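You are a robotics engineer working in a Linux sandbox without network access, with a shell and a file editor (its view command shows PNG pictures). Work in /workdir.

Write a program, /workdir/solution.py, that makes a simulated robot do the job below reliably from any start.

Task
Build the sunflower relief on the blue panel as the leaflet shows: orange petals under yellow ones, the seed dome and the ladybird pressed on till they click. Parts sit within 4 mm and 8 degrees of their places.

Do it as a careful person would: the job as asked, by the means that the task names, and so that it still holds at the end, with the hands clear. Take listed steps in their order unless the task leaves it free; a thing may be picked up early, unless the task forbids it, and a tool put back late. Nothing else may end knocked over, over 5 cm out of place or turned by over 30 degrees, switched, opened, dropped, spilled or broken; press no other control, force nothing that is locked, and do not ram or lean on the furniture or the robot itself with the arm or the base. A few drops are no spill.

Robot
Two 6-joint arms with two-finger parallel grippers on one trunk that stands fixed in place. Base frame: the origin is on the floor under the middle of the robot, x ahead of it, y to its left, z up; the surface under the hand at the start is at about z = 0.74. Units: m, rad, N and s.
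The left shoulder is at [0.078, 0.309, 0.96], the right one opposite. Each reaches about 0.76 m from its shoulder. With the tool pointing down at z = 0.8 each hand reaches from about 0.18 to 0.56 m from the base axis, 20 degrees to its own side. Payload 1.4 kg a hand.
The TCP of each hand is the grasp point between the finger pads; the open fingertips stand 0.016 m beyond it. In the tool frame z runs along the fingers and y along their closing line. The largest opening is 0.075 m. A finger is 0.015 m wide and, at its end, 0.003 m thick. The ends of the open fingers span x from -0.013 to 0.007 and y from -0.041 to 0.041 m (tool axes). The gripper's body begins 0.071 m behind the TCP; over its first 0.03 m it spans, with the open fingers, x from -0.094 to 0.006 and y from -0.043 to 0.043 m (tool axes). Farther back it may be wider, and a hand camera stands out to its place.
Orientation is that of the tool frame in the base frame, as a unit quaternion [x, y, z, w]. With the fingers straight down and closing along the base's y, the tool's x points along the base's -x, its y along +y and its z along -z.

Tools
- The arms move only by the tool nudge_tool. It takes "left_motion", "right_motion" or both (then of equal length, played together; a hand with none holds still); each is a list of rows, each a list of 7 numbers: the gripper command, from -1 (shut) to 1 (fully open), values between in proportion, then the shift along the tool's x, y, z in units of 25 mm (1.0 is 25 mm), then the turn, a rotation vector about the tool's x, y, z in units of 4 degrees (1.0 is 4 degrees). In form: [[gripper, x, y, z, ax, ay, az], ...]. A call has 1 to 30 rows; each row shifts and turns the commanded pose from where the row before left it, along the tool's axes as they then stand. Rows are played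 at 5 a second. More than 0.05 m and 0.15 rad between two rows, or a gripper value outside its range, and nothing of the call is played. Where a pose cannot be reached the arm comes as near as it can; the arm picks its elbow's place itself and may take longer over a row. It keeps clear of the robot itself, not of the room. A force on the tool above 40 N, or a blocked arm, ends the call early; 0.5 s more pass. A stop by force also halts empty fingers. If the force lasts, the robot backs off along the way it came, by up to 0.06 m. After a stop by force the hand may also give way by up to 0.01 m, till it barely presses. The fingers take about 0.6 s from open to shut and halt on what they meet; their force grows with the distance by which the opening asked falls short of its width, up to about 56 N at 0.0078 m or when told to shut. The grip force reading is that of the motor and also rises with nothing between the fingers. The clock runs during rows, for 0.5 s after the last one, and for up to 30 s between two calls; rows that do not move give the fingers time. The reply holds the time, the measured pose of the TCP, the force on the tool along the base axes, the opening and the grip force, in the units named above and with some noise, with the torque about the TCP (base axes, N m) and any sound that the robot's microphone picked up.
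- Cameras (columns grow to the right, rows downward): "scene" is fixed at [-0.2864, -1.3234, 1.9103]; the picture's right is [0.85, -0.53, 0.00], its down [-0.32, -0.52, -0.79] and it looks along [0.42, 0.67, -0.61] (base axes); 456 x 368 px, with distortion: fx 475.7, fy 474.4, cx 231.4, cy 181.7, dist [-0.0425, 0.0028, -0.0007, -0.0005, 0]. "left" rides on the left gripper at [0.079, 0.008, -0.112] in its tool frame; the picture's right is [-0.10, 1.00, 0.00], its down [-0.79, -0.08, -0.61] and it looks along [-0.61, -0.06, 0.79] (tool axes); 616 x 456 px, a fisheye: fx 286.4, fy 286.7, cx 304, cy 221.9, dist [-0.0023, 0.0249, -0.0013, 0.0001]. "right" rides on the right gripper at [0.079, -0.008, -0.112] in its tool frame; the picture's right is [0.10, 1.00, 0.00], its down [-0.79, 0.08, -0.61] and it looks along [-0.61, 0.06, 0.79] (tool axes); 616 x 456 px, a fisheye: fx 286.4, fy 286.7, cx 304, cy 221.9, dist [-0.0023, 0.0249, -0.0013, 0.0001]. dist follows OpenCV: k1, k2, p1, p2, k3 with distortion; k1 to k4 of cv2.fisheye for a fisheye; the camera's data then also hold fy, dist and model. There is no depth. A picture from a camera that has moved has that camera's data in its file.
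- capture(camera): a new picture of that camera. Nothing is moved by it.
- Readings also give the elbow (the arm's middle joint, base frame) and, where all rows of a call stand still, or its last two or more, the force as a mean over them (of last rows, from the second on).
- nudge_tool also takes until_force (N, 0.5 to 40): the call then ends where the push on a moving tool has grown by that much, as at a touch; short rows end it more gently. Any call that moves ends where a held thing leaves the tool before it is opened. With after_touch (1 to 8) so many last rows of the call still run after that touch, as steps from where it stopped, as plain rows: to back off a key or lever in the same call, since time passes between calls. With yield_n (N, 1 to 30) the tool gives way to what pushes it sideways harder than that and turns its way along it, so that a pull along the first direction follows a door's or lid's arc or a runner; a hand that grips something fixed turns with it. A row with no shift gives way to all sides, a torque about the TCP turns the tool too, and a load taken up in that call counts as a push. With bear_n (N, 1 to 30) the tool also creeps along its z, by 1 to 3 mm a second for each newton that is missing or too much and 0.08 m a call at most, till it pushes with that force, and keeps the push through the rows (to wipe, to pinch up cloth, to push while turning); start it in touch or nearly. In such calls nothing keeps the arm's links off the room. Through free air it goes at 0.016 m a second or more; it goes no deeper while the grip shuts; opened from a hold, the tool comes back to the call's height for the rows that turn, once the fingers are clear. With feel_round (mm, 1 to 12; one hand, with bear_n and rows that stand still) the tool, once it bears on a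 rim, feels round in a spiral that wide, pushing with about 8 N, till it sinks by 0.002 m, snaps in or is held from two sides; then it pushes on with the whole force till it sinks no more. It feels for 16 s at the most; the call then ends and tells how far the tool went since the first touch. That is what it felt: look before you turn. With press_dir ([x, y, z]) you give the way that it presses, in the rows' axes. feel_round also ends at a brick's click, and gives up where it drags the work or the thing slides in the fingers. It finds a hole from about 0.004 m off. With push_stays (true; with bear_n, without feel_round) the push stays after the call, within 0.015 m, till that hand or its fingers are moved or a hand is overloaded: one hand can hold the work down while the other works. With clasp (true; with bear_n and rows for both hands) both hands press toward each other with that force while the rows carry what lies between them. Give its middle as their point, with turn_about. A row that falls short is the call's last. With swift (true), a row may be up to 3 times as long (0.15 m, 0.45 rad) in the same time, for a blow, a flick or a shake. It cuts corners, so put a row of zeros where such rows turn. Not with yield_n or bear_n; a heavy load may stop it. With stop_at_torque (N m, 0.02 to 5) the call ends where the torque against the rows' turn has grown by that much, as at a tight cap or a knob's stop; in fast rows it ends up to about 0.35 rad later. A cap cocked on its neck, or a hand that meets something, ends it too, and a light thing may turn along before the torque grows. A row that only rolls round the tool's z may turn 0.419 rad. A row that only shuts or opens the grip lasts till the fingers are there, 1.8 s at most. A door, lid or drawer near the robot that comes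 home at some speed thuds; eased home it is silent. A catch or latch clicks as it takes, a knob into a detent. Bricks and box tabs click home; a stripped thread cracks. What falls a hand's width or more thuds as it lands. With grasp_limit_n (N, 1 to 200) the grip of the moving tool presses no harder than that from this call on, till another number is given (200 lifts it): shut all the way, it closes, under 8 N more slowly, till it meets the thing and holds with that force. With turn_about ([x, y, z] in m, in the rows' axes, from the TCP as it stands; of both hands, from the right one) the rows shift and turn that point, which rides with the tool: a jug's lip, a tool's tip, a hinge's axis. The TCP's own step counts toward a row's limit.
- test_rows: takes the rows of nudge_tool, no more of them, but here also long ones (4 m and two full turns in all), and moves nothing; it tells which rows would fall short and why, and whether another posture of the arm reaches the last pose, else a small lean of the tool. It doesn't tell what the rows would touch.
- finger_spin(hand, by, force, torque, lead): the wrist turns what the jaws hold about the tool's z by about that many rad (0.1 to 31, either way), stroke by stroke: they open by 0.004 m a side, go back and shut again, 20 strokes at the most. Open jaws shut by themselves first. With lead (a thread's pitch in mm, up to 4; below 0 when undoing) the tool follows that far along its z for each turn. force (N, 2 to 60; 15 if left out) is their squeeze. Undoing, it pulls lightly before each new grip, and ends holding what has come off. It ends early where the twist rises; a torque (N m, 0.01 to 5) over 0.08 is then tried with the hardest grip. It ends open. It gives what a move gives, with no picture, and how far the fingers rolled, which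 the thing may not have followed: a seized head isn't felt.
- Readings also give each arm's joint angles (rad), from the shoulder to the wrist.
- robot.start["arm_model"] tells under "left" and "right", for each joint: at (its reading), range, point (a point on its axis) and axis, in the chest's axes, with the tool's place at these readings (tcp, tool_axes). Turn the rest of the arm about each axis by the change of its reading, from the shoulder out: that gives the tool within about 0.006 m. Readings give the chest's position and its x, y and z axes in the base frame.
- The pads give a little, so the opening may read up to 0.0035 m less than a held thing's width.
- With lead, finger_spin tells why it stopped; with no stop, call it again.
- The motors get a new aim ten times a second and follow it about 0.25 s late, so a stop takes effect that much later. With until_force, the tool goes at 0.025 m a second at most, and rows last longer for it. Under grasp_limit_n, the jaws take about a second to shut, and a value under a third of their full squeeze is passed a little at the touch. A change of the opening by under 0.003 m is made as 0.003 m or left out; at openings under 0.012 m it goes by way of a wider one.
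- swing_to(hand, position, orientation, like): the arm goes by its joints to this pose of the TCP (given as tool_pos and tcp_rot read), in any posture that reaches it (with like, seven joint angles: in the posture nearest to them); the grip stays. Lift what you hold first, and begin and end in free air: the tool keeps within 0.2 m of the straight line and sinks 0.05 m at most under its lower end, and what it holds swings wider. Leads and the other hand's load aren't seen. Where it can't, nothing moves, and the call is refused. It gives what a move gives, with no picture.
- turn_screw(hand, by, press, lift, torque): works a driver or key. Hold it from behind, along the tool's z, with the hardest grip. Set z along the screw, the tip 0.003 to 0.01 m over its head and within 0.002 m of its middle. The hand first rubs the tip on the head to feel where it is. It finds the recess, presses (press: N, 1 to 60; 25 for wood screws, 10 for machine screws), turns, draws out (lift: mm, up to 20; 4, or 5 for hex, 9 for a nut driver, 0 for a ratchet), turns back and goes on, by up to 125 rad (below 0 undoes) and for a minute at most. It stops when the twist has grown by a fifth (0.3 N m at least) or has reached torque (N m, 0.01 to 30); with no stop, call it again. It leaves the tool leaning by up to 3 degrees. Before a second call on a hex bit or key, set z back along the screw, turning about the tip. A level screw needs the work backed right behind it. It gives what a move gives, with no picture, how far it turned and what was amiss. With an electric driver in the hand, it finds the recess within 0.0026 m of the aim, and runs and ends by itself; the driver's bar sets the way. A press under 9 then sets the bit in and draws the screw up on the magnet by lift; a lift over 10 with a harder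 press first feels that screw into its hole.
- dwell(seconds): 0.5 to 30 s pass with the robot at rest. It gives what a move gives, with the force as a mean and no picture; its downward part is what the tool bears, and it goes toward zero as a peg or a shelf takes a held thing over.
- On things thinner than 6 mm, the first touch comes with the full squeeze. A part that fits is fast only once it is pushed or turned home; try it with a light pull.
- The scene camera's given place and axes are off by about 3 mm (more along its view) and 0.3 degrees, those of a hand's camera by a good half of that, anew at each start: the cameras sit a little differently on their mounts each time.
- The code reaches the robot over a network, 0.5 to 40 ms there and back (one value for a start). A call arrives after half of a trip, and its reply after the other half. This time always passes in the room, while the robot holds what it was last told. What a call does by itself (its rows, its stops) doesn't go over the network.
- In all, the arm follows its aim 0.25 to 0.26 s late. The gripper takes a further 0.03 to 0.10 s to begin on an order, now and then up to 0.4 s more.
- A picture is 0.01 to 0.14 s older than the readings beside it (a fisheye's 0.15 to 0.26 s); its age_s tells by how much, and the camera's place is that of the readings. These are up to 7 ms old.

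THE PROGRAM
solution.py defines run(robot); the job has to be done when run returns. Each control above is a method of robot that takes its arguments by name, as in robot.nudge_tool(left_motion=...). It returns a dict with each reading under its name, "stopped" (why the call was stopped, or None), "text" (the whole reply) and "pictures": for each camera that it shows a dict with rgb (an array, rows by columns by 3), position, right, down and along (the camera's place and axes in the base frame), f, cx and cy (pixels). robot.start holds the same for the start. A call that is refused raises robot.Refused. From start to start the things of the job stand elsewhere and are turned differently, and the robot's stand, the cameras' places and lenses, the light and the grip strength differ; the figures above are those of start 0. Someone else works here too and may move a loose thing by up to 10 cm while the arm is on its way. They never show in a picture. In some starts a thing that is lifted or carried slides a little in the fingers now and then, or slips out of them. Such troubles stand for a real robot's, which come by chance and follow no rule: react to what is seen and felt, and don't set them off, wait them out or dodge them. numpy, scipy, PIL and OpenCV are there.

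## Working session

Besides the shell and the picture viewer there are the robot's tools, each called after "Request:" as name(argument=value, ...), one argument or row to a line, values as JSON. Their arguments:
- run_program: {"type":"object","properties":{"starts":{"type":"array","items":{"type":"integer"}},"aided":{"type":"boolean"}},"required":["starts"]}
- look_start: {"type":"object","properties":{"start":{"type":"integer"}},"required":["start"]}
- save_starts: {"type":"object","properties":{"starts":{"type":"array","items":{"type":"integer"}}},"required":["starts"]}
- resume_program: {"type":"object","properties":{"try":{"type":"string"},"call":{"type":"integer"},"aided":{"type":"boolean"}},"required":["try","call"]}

Start 0 reads:
time: 0.0
left_tool_pos: [0.2792, 0.4373, 0.955]
left_tcp_rot: [0.0, 1.0, 0.003, -0.006]
left_ft_force: [1.0, -0.5, -0.7]
left_torque: [0.02, 0.03, 0.02]
left_width: 0.075
left_grasp_force: 0.1
left_joint angles: [-0.473, 0.106, 0.0, 1.815, 1.227, 1.583, -0.475]
left_elbow: [0.1032, 0.3219, 1.2231]
right_tool_pos: [0.3412, -0.1997, 0.9563]
right_tcp_rot: [0.0, 1.0, 0.004, 0.002]
right_ft_force: [0.7, 0.5, -0.1]
right_torque: [0.0, -0.06, -0.02]
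right_width: 0.075
right_grasp_force: 0.1
right_joint angles: [0.297, 0.258, 0.0, 1.627, 1.25, 1.564, 0.297]
right_elbow: [0.144, -0.274, 1.215]
chest position: [-0.0, -0.0001, 0.9599]
chest axes: [[1.0, 0.0, 0.0], [0.0, 1.0, 0.0], [0.0, 0.0, 1.0]]
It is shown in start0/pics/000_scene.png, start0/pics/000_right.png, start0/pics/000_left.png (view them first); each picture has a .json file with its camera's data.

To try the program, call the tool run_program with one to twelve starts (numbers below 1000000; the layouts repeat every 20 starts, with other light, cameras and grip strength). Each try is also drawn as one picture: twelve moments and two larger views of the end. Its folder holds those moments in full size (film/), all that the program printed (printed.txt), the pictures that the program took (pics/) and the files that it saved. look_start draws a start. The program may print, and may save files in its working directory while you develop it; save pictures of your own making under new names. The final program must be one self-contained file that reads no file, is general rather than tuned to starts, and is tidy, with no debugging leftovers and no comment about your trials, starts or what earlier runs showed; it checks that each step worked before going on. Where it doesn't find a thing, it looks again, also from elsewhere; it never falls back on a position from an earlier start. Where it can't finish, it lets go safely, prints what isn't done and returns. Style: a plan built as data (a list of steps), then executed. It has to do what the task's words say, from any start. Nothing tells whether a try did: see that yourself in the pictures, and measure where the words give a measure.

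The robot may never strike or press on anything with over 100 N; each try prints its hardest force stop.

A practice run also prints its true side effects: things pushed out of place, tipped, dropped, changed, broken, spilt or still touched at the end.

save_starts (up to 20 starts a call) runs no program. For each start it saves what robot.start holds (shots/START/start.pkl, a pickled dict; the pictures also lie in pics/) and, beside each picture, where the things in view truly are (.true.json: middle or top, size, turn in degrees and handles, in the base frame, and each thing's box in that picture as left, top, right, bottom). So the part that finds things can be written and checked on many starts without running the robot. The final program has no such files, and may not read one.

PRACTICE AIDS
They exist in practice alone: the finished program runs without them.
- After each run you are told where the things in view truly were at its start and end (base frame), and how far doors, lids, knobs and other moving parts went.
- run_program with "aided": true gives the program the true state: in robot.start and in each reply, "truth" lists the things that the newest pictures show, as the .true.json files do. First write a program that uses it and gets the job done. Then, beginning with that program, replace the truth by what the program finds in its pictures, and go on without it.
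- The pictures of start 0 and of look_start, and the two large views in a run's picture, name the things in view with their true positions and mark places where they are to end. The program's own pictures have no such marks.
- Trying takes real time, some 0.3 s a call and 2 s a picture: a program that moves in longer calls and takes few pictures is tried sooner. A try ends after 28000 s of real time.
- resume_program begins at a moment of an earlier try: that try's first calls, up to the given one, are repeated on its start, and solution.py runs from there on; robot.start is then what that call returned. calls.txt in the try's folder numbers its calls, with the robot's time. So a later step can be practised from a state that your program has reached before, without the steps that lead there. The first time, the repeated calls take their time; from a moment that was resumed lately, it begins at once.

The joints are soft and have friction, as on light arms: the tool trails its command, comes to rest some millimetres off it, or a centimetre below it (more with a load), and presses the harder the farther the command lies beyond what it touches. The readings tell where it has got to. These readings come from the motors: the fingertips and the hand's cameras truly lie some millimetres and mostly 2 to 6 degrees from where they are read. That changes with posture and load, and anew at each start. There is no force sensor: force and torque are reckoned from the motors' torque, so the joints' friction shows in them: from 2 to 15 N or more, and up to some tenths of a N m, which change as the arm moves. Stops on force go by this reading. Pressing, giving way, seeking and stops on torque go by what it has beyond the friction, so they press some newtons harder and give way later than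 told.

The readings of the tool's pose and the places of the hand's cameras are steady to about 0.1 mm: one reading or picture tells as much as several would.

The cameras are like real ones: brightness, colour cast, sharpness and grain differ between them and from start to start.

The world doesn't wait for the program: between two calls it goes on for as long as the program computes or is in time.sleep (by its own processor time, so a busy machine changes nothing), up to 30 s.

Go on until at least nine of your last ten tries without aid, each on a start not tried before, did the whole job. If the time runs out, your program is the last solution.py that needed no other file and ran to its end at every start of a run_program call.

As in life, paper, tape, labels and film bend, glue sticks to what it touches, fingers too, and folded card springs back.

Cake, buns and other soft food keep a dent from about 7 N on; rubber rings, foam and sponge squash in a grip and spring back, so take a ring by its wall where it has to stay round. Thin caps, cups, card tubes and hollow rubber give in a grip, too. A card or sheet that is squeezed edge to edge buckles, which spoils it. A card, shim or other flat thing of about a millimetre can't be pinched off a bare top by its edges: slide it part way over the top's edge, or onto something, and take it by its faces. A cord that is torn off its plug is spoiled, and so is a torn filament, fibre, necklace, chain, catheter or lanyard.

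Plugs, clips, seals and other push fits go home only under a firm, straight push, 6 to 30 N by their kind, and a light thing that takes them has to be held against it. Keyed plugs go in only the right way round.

```bash
cd /workdir; ls -laR . | head -50; cat start0/pics/*.json; nproc; python3 -V; pip list 2>/dev/null
```

```text
.:
total 16
drwxr-xr-x  4 agent agent 4096 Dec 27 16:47 .
drwxr-xr-x 22 root  root  4096 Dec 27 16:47 ..
drwxr-xr-x  2 agent agent 4096 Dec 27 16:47 pics
drwxr-xr-x  3 agent agent 4096 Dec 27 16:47 start0

./pics:
total 8
drwxr-xr-x 2 agent agent 4096 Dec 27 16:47 .
drwxr-xr-x 4 agent agent 4096 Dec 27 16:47 ..

./start0:
total 12
drwxr-xr-x 3 agent agent 4096 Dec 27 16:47 .
drwxr-xr-x 4 agent agent 4096 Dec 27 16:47 ..
drwxr-xr-x 2 agent agent 4096 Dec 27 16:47 pics

./start0/pics:
total 1012
drwxr-xr-x 2 agent agent   4096 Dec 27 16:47 .
drwxr-xr-x 3 agent agent   4096 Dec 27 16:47 ..
-rw-r--r-- 1 agent agent    276 Jan  1  1970 000_left.json
-rw-r--r-- 1 agent agent 388338 Jan  1  1970 000_left.png
-rw-r--r-- 1 agent agent    275 Jan  1  1970 000_right.json
-rw-r--r-- 1 agent agent 357158 Jan  1  1970 000_right.png
-rw-r--r-- 1 agent agent    280 Jan  1  1970 000_scene.json
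-rw-r--r-- 1 agent agent 262764 Jan  1  1970 000_scene.png
{"position": [0.2013, 0.4449, 1.0681], "right": [0.0969, 0.9953, 0.0056], "down": [0.7946, -0.0808, 0.6018], "along": [0.5994, -0.0539, -0.7986], "f": 286.4, "cx": 304.0, "cy": 221.9, "fy": 286.7, "dist": [-0.0023, 0.0249, -0.0013, 0.0001], "model": "fisheye", "age_s": 0.185}{"position": [0.2623, -0.208, 1.0686], "right": [-0.0979, 0.9952, 0.0079], "down": [0.7843, 0.0723, 0.6162], "along": [0.6126, 0.0665, -0.7876], "f": 286.4, "cx": 304.0, "cy": 221.9, "fy": 286.7, "dist": [-0.0023, 0.0249, -0.0013, 0.0001], "model": "fisheye", "age_s": 0.235}{"position": [-0.2864, -1.3234, 1.9103], "right": [0.8476, -0.5306, 0.0], "down": [-0.3241, -0.5178, -0.7917], "along": [0.4201, 0.6711, -0.6109], "f": 475.7, "cx": 231.4, "cy": 181.7, "fy": 474.4, "dist": [-0.0425, 0.0028, -0.0007, -0.0005, 0], "model": "radial", "age_s": 0.027}2
Python 3.13.15
```

View /workdir/start0/pics/000_scene.png

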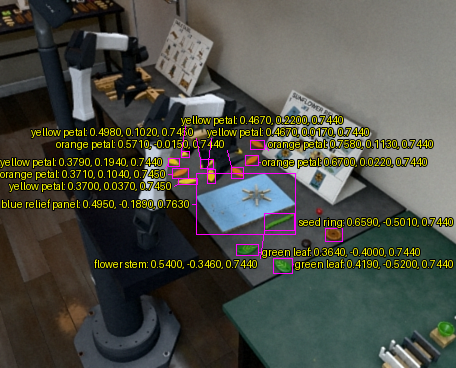

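View /workdir/start0/pics/000_right.png

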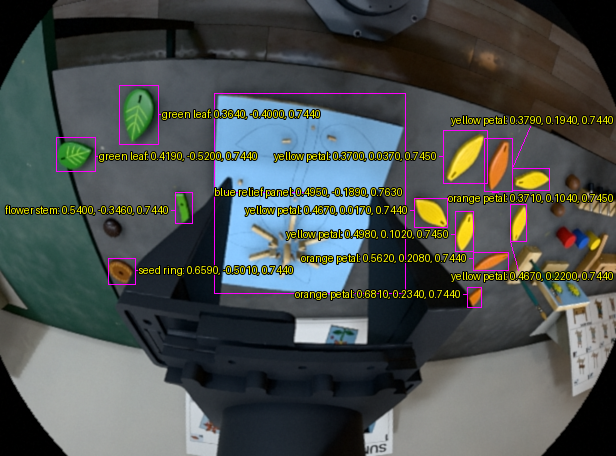

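View /workdir/start0/pics/000_left.png

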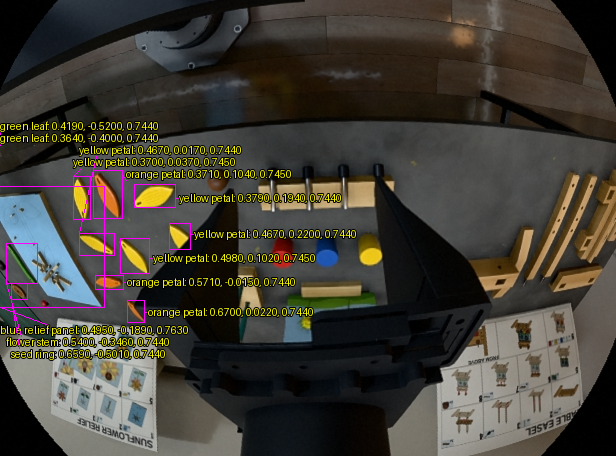

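Request:
save_starts(
  starts=[0,1,2,3,4,5,6,7,8,9,10,11,12,13,14,15,16,17,18,19],
)

```text
shots/0: start.pkl, pics/000_scene.true.json, pics/000_right.true.json, pics/000_left.true.json
shots/1: start.pkl, pics/000_scene.true.json, pics/000_right.true.json, pics/000_left.true.json
shots/2: start.pkl, pics/000_scene.true.json, pics/000_right.true.json, pics/000_left.true.json
shots/3: start.pkl, pics/000_scene.true.json, pics/000_right.true.json, pics/000_left.true.json
shots/4: start.pkl, pics/000_scene.true.json, pics/000_right.true.json, pics/000_left.true.json
shots/5: start.pkl, pics/000_scene.true.json, pics/000_right.true.json, pics/000_left.true.json
shots/6: start.pkl, pics/000_scene.true.json, pics/000_right.true.json, pics/000_left.true.json
shots/7: start.pkl, pics/000_scene.true.json, pics/000_right.true.json, pics/000_left.true.json
shots/8: start.pkl, pics/000_scene.true.json, pics/000_right.true.json, pics/000_left.true.json
shots/9: start.pkl, pics/000_scene.true.json, pics/000_right.true.json, pics/000_left.true.json
shots/10: start.pkl, pics/000_scene.true.json, pics/000_right.true.json, pics/000_left.true.json
shots/11: start.pkl, pics/000_scene.true.json, pics/000_right.true.json, pics/000_left.true.json
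shots/12: start.pkl, pics/000_scene.true.json, pics/000_right.true.json, pics/000_left.true.json
shots/13: start.pkl, pics/000_scene.true.json, pics/000_right.true.json, pics/000_left.true.json
shots/14: start.pkl, pics/000_scene.true.json, pics/000_right.true.json, pics/000_left.true.json
shots/15: start.pkl, pics/000_scene.true.json, pics/000_right.true.json, pics/000_left.true.json
shots/16: start.pkl, pics/000_scene.true.json, pics/000_right.true.json, pics/000_left.true.json
shots/17: start.pkl, pics/000_scene.true.json, pics/000_right.true.json, pics/000_left.true.json
shots/18: start.pkl, pics/000_scene.true.json, pics/000_right.true.json, pics/000_left.true.json
shots/19: start.pkl, pics/000_scene.true.json, pics/000_right.true.json, pics/000_left.true.json
```

Request:
look_start(
  start=1,
)

```text
time: 0.0
left_tool_pos: [0.2744, 0.4426, 0.9968]
left_tcp_rot: [-0.002, 1.0, 0.01, -0.004]
left_ft_force: [0.4, 0.1, -0.3]
left_torque: [0.02, 0.0, -0.01]
left_width: 0.075
left_grasp_force: 0.0
left_joint angles: [-0.492, 0.084, 0.0, 1.672, 1.381, 1.593, -0.489]
left_elbow: [0.0968, 0.3199, 1.2231]
right_tool_pos: [0.2976, -0.1525, 0.9846]
right_tcp_rot: [0.001, 1.0, 0.004, 0.002]
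right_ft_force: [-0.9, -0.7, 0.5]
right_torque: [0.04, 0.0, -0.02]
right_width: 0.075
right_grasp_force: 0.0
right_joint angles: [0.478, 0.168, 0.0, 1.625, 1.344, 1.566, 0.482]
right_elbow: [0.1171, -0.27, 1.2199]
chest position: [-0.0001, 0.0001, 0.96]
chest axes: [[1.0, 0.0, 0.0], [0.0, 1.0, 0.0], [0.0, 0.0, 1.0]]
pictures: runs/002_start1/pics/000_scene.png, runs/002_start1/pics/000_right.png, runs/002_start1/pics/000_left.png
```

```bash
cd /workdir; ls shots/0 shots/0/pics; cat shots/0/pics/000_scene.true.json; echo; cat shots/0/pics/000_right.true.json; python3 -c "
import pickle
d=pickle.load(open('shots/0/start.pkl','rb'))
for k,v in d.items():
    if k=='pictures':
        for c,p in v.items(): print(c,{a:(b if a!='rgb' else b.shape) for a,b in p.items()})
    else: print(k,repr(v))
"
```

```text
shots/0:
pics
start.pkl

shots/0/pics:
000_left.json
000_left.png
000_left.true.json
000_right.json
000_right.png
000_right.true.json
000_scene.json
000_scene.png
000_scene.true.json
{"time_s": 0.0, "things": [{"name": "blue relief panel", "centre": [0.495, -0.189, 0.763], "size": [0.22, 0.31, 0.046], "yaw": -93.0, "tilt": 0, "foot_top_z": [0.74, 0.786], "box": [196, 173, 295, 234]}, {"name": "orange petal", "centre": [0.571, -0.015, 0.744], "size": [0.08, 0.031, 0.009], "yaw": -85.0, "tilt": 0, "foot_top_z": [0.74, 0.749], "box": [231, 167, 243, 178]}, {"name": "orange petal", "centre": [0.681, 0.234, 0.744], "size": [0.08, 0.031, 0.009], "yaw": -175.0, "tilt": 0, "foot_top_z": [0.74, 0.749]}, {"name": "orange petal", "centre": [0.562, 0.208, 0.744], "size": [0.08, 0.031, 0.009], "yaw": -59.0, "tilt": 0, "foot_top_z": [0.74, 0.749]}, {"name": "orange petal", "centre": [0.371, 0.104, 0.745], "size": [0.08, 0.031, 0.009], "yaw": 8.0, "tilt": 0, "foot_top_z": [0.74, 0.749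], "box": [172, 168, 188, 178]}, {"name": "orange petal", "centre": [0.67, 0.022, 0.744], "size": [0.08, 0.031, 0.009], "yaw": 17.0, "tilt": 0, "foot_top_z": [0.74, 0.749], "box": [245, 155, 258, 165]}, {"name": "orange petal", "centre": [0.758, 0.113, 0.744], "size": [0.08, 0.031, 0.009], "yaw": -81.0, "tilt": 0, "foot_top_z": [0.74, 0.749], "box": [250, 140, 264, 149]}, {"name": "yellow petal", "centre": [0.37, 0.037, 0.745], "size": [0.08, 0.031, 0.009], "yaw": 159.0, "tilt": 0, "foot_top_z": [0.74, 0.749], "box": [178, 178, 197, 184]}, {"name": "yellow petal", "centre": [0.379, 0.194, 0.744], "size": [0.08, 0.031, 0.009], "yaw": 105.0, "tilt": 0, "foot_top_z": [0.74, 0.749], "box": [168, 158, 179, 166]}, {"name": "yellow petal", "centre": [0.467, 0.017, 0.744], "size": [0.08, 0.031, 0.009], "yaw": -119.0, "tilt": 0, "foot_top_z": [0.74, 0.749], "box": [207, 169, 215, 183]}, {"name": "yellow petal", "centre": [0.498, 0.102, 0.745], "size": [0.08, 0.031, 0.009], "yaw": 17.0, "tilt": 0, "foot_top_z": [0.74, 0.749], "box": [200, 159, 213, 168]}, {"name": "yellow petal", "centre": [0.467, 0.22, 0.744], "size": [0.08, 0.031, 0.009], "yaw": -159.0, "tilt": 0, "foot_top_z": [0.74, 0.749], "box": [181, 151, 189, 157]}, {"name": "green leaf", "centre": [0.364, -0.4, 0.744], "size": [0.073, 0.042, 0.009], "yaw": -18.0, "tilt": 0, "foot_top_z": [0.74, 0.749], "box": [236, 244, 258, 255]}, {"name": "green leaf", "centre": [0.419, -0.52, 0.744], "size": [0.073, 0.042, 0.009], "yaw": 102.0, "tilt": 0, "foot_top_z": [0.74, 0.749], "box": [273, 258, 292, 273]}, {"name": "flower stem", "centre": [0.54, -0.346, 0.744], "size": [0.019, 0.132, 0.008], "yaw": -86.0, "tilt": 0, "foot_top_z": [0.74, 0.749], "box": [264, 213, 294, 230]}, {"name": "seed ring", "centre": [0.659, -0.501, 0.744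], "size": [0.058, 0.058, 0.008], "yaw": 119.0, "tilt": 0, "foot_top_z": [0.74, 0.748], "box": [325, 228, 342, 241]}]}
{"time_s": 0.0, "things": [{"name": "blue relief panel", "centre": [0.495, -0.189, 0.763], "size": [0.22, 0.31, 0.046], "yaw": -93.0, "tilt": 0, "foot_top_z": [0.74, 0.786], "box": [214, 93, 405, 293]}, {"name": "orange petal", "centre": [0.571, -0.015, 0.744], "size": [0.08, 0.031, 0.009], "yaw": -85.0, "tilt": 0, "foot_top_z": [0.74, 0.749]}, {"name": "orange petal", "centre": [0.681, 0.234, 0.744], "size": [0.08, 0.031, 0.009], "yaw": -175.0, "tilt": 0, "foot_top_z": [0.74, 0.749], "box": [467, 287, 481, 307]}, {"name": "orange petal", "centre": [0.562, 0.208, 0.744], "size": [0.08, 0.031, 0.009], "yaw": -59.0, "tilt": 0, "foot_top_z": [0.74, 0.749], "box": [473, 252, 508, 270]}, {"name": "orange petal", "centre": [0.371, 0.104, 0.745], "size": [0.08, 0.031, 0.009], "yaw": 8.0, "tilt": 0, "foot_top_z": [0.74, 0.749], "box": [484, 138, 512, 191]}, {"name": "orange petal", "centre": [0.67, 0.022, 0.744], "size": [0.08, 0.031, 0.009], "yaw": 17.0, "tilt": 0, "foot_top_z": [0.74, 0.749]}, {"name": "orange petal", "centre": [0.758, 0.113, 0.744], "size": [0.08, 0.031, 0.009], "yaw": -81.0, "tilt": 0, "foot_top_z": [0.74, 0.749]}, {"name": "yellow petal", "centre": [0.37, 0.037, 0.745], "size": [0.08, 0.031, 0.009], "yaw": 159.0, "tilt": 0, "foot_top_z": [0.74, 0.749], "box": [443, 130, 487, 183]}, {"name": "yellow petal", "centre": [0.379, 0.194, 0.744], "size": [0.08, 0.031, 0.009], "yaw": 105.0, "tilt": 0, "foot_top_z": [0.74, 0.749], "box": [512, 168, 549, 190]}, {"name": "yellow petal", "centre": [0.467, 0.017, 0.744], "size": [0.08, 0.031, 0.009], "yaw": -119.0, "tilt": 0, "foot_top_z": [0.74, 0.749], "box": [414, 198, 447, 227]}, {"name": "yellow petal",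 "centre": [0.498, 0.102, 0.745], "size": [0.08, 0.031, 0.009], "yaw": 17.0, "tilt": 0, "foot_top_z": [0.74, 0.749], "box": [455, 211, 473, 251]}, {"name": "yellow petal", "centre": [0.467, 0.22, 0.744], "size": [0.08, 0.031, 0.009], "yaw": -159.0, "tilt": 0, "foot_top_z": [0.74, 0.749], "box": [510, 204, 526, 241]}, {"name": "green leaf", "centre": [0.364, -0.4, 0.744], "size": [0.073, 0.042, 0.009], "yaw": -18.0, "tilt": 0, "foot_top_z": [0.74, 0.749], "box": [119, 85, 158, 144]}, {"name": "green leaf", "centre": [0.419, -0.52, 0.744], "size": [0.073, 0.042, 0.009], "yaw": 102.0, "tilt": 0, "foot_top_z": [0.74, 0.749], "box": [56, 137, 95, 171]}, {"name": "flower stem", "centre": [0.54, -0.346, 0.744], "size": [0.019, 0.132, 0.008], "yaw": -86.0, "tilt": 0, "foot_top_z": [0.74, 0.749], "box": [175, 192, 192, 223]}, {"name": "seed ring", "centre": [0.659, -0.501, 0.744], "size": [0.058, 0.058, 0.008], "yaw": 119.0, "tilt": 0, "foot_top_z": [0.74, 0.748], "box": [108, 258, 135, 284]}]}stopped None
text 'time: 0.0\nleft_tool_pos: [0.2792, 0.4373, 0.955]\nleft_tcp_rot: [0.0, 1.0, 0.003, -0.006]\nleft_ft_force: [1.0, -0.5, -0.7]\nleft_torque: [0.02, 0.03, 0.02]\nleft_width: 0.075\nleft_grasp_force: 0.1\nleft_joint angles: [-0.473, 0.106, 0.0, 1.815, 1.227, 1.583, -0.475]\nleft_elbow: [0.1032, 0.3219, 1.2231]\nright_tool_pos: [0.3412, -0.1997, 0.9563]\nright_tcp_rot: [0.0, 1.0, 0.004, 0.002]\nright_ft_force: [0.7, 0.5, -0.1]\nright_torque: [0.0, -0.06, -0.02]\nright_width: 0.075\nright_grasp_force: 0.1\nright_joint angles: [0.297, 0.258, 0.0, 1.627, 1.25, 1.564, 0.297]\nright_elbow: [0.144, -0.274, 1.215]\nchest position: [-0.0, -0.0001, 0.9599]\nchest axes: [[1.0, 0.0, 0.0], [0.0, 1.0, 0.0], [0.0, 0.0, 1.0]]'
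time 0.0
left_tool_pos [0.2792, 0.4373, 0.955]
left_tcp_rot [0.0, 1.0, 0.003, -0.006]
left_ft_force [1.0, -0.5, -0.7]
left_torque [0.02, 0.03, 0.02]
left_width 0.075
left_grasp_force 0.1
left_joint angles [-0.473, 0.106, 0.0, 1.815, 1.227, 1.583, -0.475]
left_elbow [0.1032, 0.3219, 1.2231]
right_tool_pos [0.3412, -0.1997, 0.9563]
right_tcp_rot [0.0, 1.0, 0.004, 0.002]
right_ft_force [0.7, 0.5, -0.1]
right_torque [0.0, -0.06, -0.02]
right_width 0.075
right_grasp_force 0.1
right_joint angles [0.297, 0.258, 0.0, 1.627, 1.25, 1.564, 0.297]
right_elbow [0.144, -0.274, 1.215]
chest position [-0.0, -0.0001, 0.9599]
chest axes [[1.0, 0.0, 0.0], [0.0, 1.0, 0.0], [0.0, 0.0, 1.0]]
scene {'position': array([-0.2864, -1.3234,  1.9103]), 'right': array([ 0.8476, -0.5306,  0.    ]), 'down': array([-0.3241, -0.5178, -0.7917]), 'along': array([ 0.4201,  0.6711, -0.6109]), 'f': 475.7, 'cx': 231.4, 'cy': 181.7, 'fy': 474.4, 'dist': array([-0.0425,  0.0028, -0.0007, -0.0005,  0.    ]), 'model': 'radial', 'age_s': 0.027, 'rgb': (368, 456, 3)}
right {'position': array([ 0.2623, -0.208 ,  1.0686]), 'right': array([-0.0979,  0.9952,  0.0079]), 'down': array([0.7843, 0.0723, 0.6162]), 'along': array([ 0.6126,  0.0665, -0.7876]), 'f': 286.4, 'cx': 304.0, 'cy': 221.9, 'fy': 286.7, 'dist': array([-0.0023,  0.0249, -0.0013,  0.0001]), 'model': 'fisheye', 'age_s': 0.235, 'rgb': (456, 616, 3)}
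left {'position': array([0.2013, 0.4449, 1.0681]), 'right': array([0.0969, 0.9953, 0.0056]), 'down': array([ 0.7946, -0.0808,  0.6018]), 'along': array([ 0.5994, -0.0539, -0.7986]), 'f': 286.4, 'cx': 304.0, 'cy': 221.9, 'fy': 286.7, 'dist': array([-0.0023,  0.0249, -0.0013,  0.0001]), 'model': 'fisheye', 'age_s': 0.185, 'rgb': (456, 616, 3)}
arm_model {'left': {'at': [-0.47368, 0.10594, 0.0, 1.81584, 1.22784, 1.58232, -0.47421], 'range': [[-2.58309, 3.01942], [-1.53589, 2.05949], [0.0, 0.0], [0.03491, 3.05433], [-1.53589, 1.53589], [0.03491, 3.10669], [-2.05949, 2.05949]], 'point': [[0.06, 0.3, -0.0409], [0.0778, 0.3091, 0.0], [0.0778, 0.3091, 0.0], [0.1027, 0.3218, 0.2625], [0.3258, 0.4362, 0.2346], [0.3604, 0.454, 0.1603], [0.3248, 0.4362, 0.1253]], 'axis': [[0.0, 0.0, -1.0], [-0.4562, 0.8899, 0.0], [0.0, 0.0, 0.0], [-0.4562, 0.8899, 0.0], [-0.4562, 0.8899, 0.0], [0.8899, 0.4561, -0.008], [0.0124, -0.0066, 0.9999]], 'slides': [False, False, False, False, False, False, False], 'tcp': [0.2792, 0.4371, -0.0051], 'tool_axes': [[-0.9999, 0.0005, 0.0124], [0.0006, 1.0, 0.0066], [-0.0124, 0.0066, -0.9999]]}, 'right': {'at': [0.29601, 0.25796, 0.0, 1.62665, 1.25053, 1.56434, 0.29671], 'range': [[-2.58309, 3.01942], [-1.53589, 2.05949], [0.0, 0.0], [0.03491, 3.05433], [-1.53589, 1.53589], [0.03491, 3.10669], [-2.05949, 2.05949]], 'point': [[0.06, -0.3, -0.0409], [0.0791, -0.2941, 0.0], [0.0791, -0.2941, 0.0], [0.1436, -0.2745, 0.2553], [0.3842, -0.2011, 0.2367], [0.4224, -0.1895, 0.163], [0.3848, -0.2007, 0.1274]], 'axis': [[0.0, 0.0, 1.0], [-0.2917, 0.9565, 0.0], [0.0, 0.0, 0.0], [-0.2917, 0.9565, 0.0], [-0.2917, 0.9565, 0.0], [-0.9565, -0.2917, -0.0064], [0.0043, 0.008, -1.0]], 'slides': [False, False, False, False, False, False, False], 'tcp': [0.3414, -0.1996, -0.0038], 'tool_axes':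 [[-1.0, 0.0007, -0.0043], [0.0007, 1.0, 0.008], [0.0043, 0.008, -1.0]]}}
```

View /workdir/runs/002_start1/pics/000_scene.png

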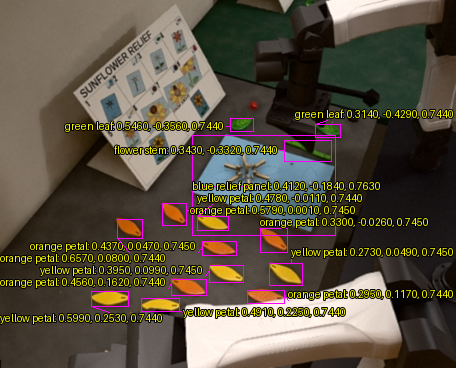

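View /workdir/runs/002_start1/pics/000_right.png

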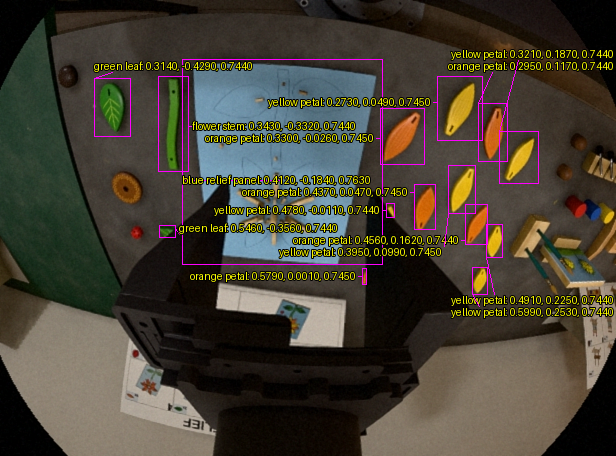

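```bash
cd /workdir; mkdir -p v; cat > mont.py <<'E'
import pickle,cv2,numpy as np
for cam in ['scene','right','left']:
    ims=[pickle.load(open(f'shots/{i}/start.pkl','rb'))['pictures'][cam]['rgb'] for i in range(20)]
    print(cam,[i.shape for i in ims])
    ims=[cv2.resize(i,(ims[0].shape[1],ims[0].shape[0])) for i in ims]
    for k in range(0,20,10) if cam=='scene' else []:
        pass
    if cam=='scene':
        m=np.vstack([np.hstack(ims[r*4:r*4+4]) for r in range(5)])
        cv2.imwrite(f'v/m_{cam}.png',m[...,::-1])
    else:
        for k in range(2):
            m=np.vstack([np.hstack(ims[k*9+r*3:k*9+r*3+3]) for r in range(3)])
            cv2.imwrite(f'v/m_{cam}{k}.png',m[...,::-1])
E
python3 mont.py
```

```text
scene [(368, 456, 3), (368, 456, 3), (368, 456, 3), (368, 456, 3), (368, 456, 3), (368, 456, 3), (368, 456, 3), (368, 456, 3), (368, 456, 3), (368, 456, 3), (368, 456, 3), (368, 456, 3), (368, 456, 3), (368, 456, 3), (368, 456, 3), (368, 456, 3), (368, 456, 3), (368, 456, 3), (368, 456, 3), (368, 456, 3)]
right [(456, 616, 3), (456, 616, 3), (456, 616, 3), (456, 616, 3), (456, 616, 3), (456, 616, 3), (456, 616, 3), (456, 616, 3), (456, 616, 3), (456, 616, 3), (456, 616, 3), (456, 616, 3), (456, 616, 3), (456, 616, 3), (456, 616, 3), (456, 616, 3), (456, 616, 3), (456, 616, 3), (456, 616, 3), (456, 616, 3)]
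left [(456, 616, 3), (456, 616, 3), (456, 616, 3), (456, 616, 3), (456, 616, 3), (456, 616, 3), (456, 616, 3), (456, 616, 3), (456, 616, 3), (456, 616, 3), (456, 616, 3), (456, 616, 3), (456, 616, 3), (456, 616, 3), (456, 616, 3), (456, 616, 3), (456, 616, 3), (456, 616, 3), (456, 616, 3), (456, 616, 3)]
```

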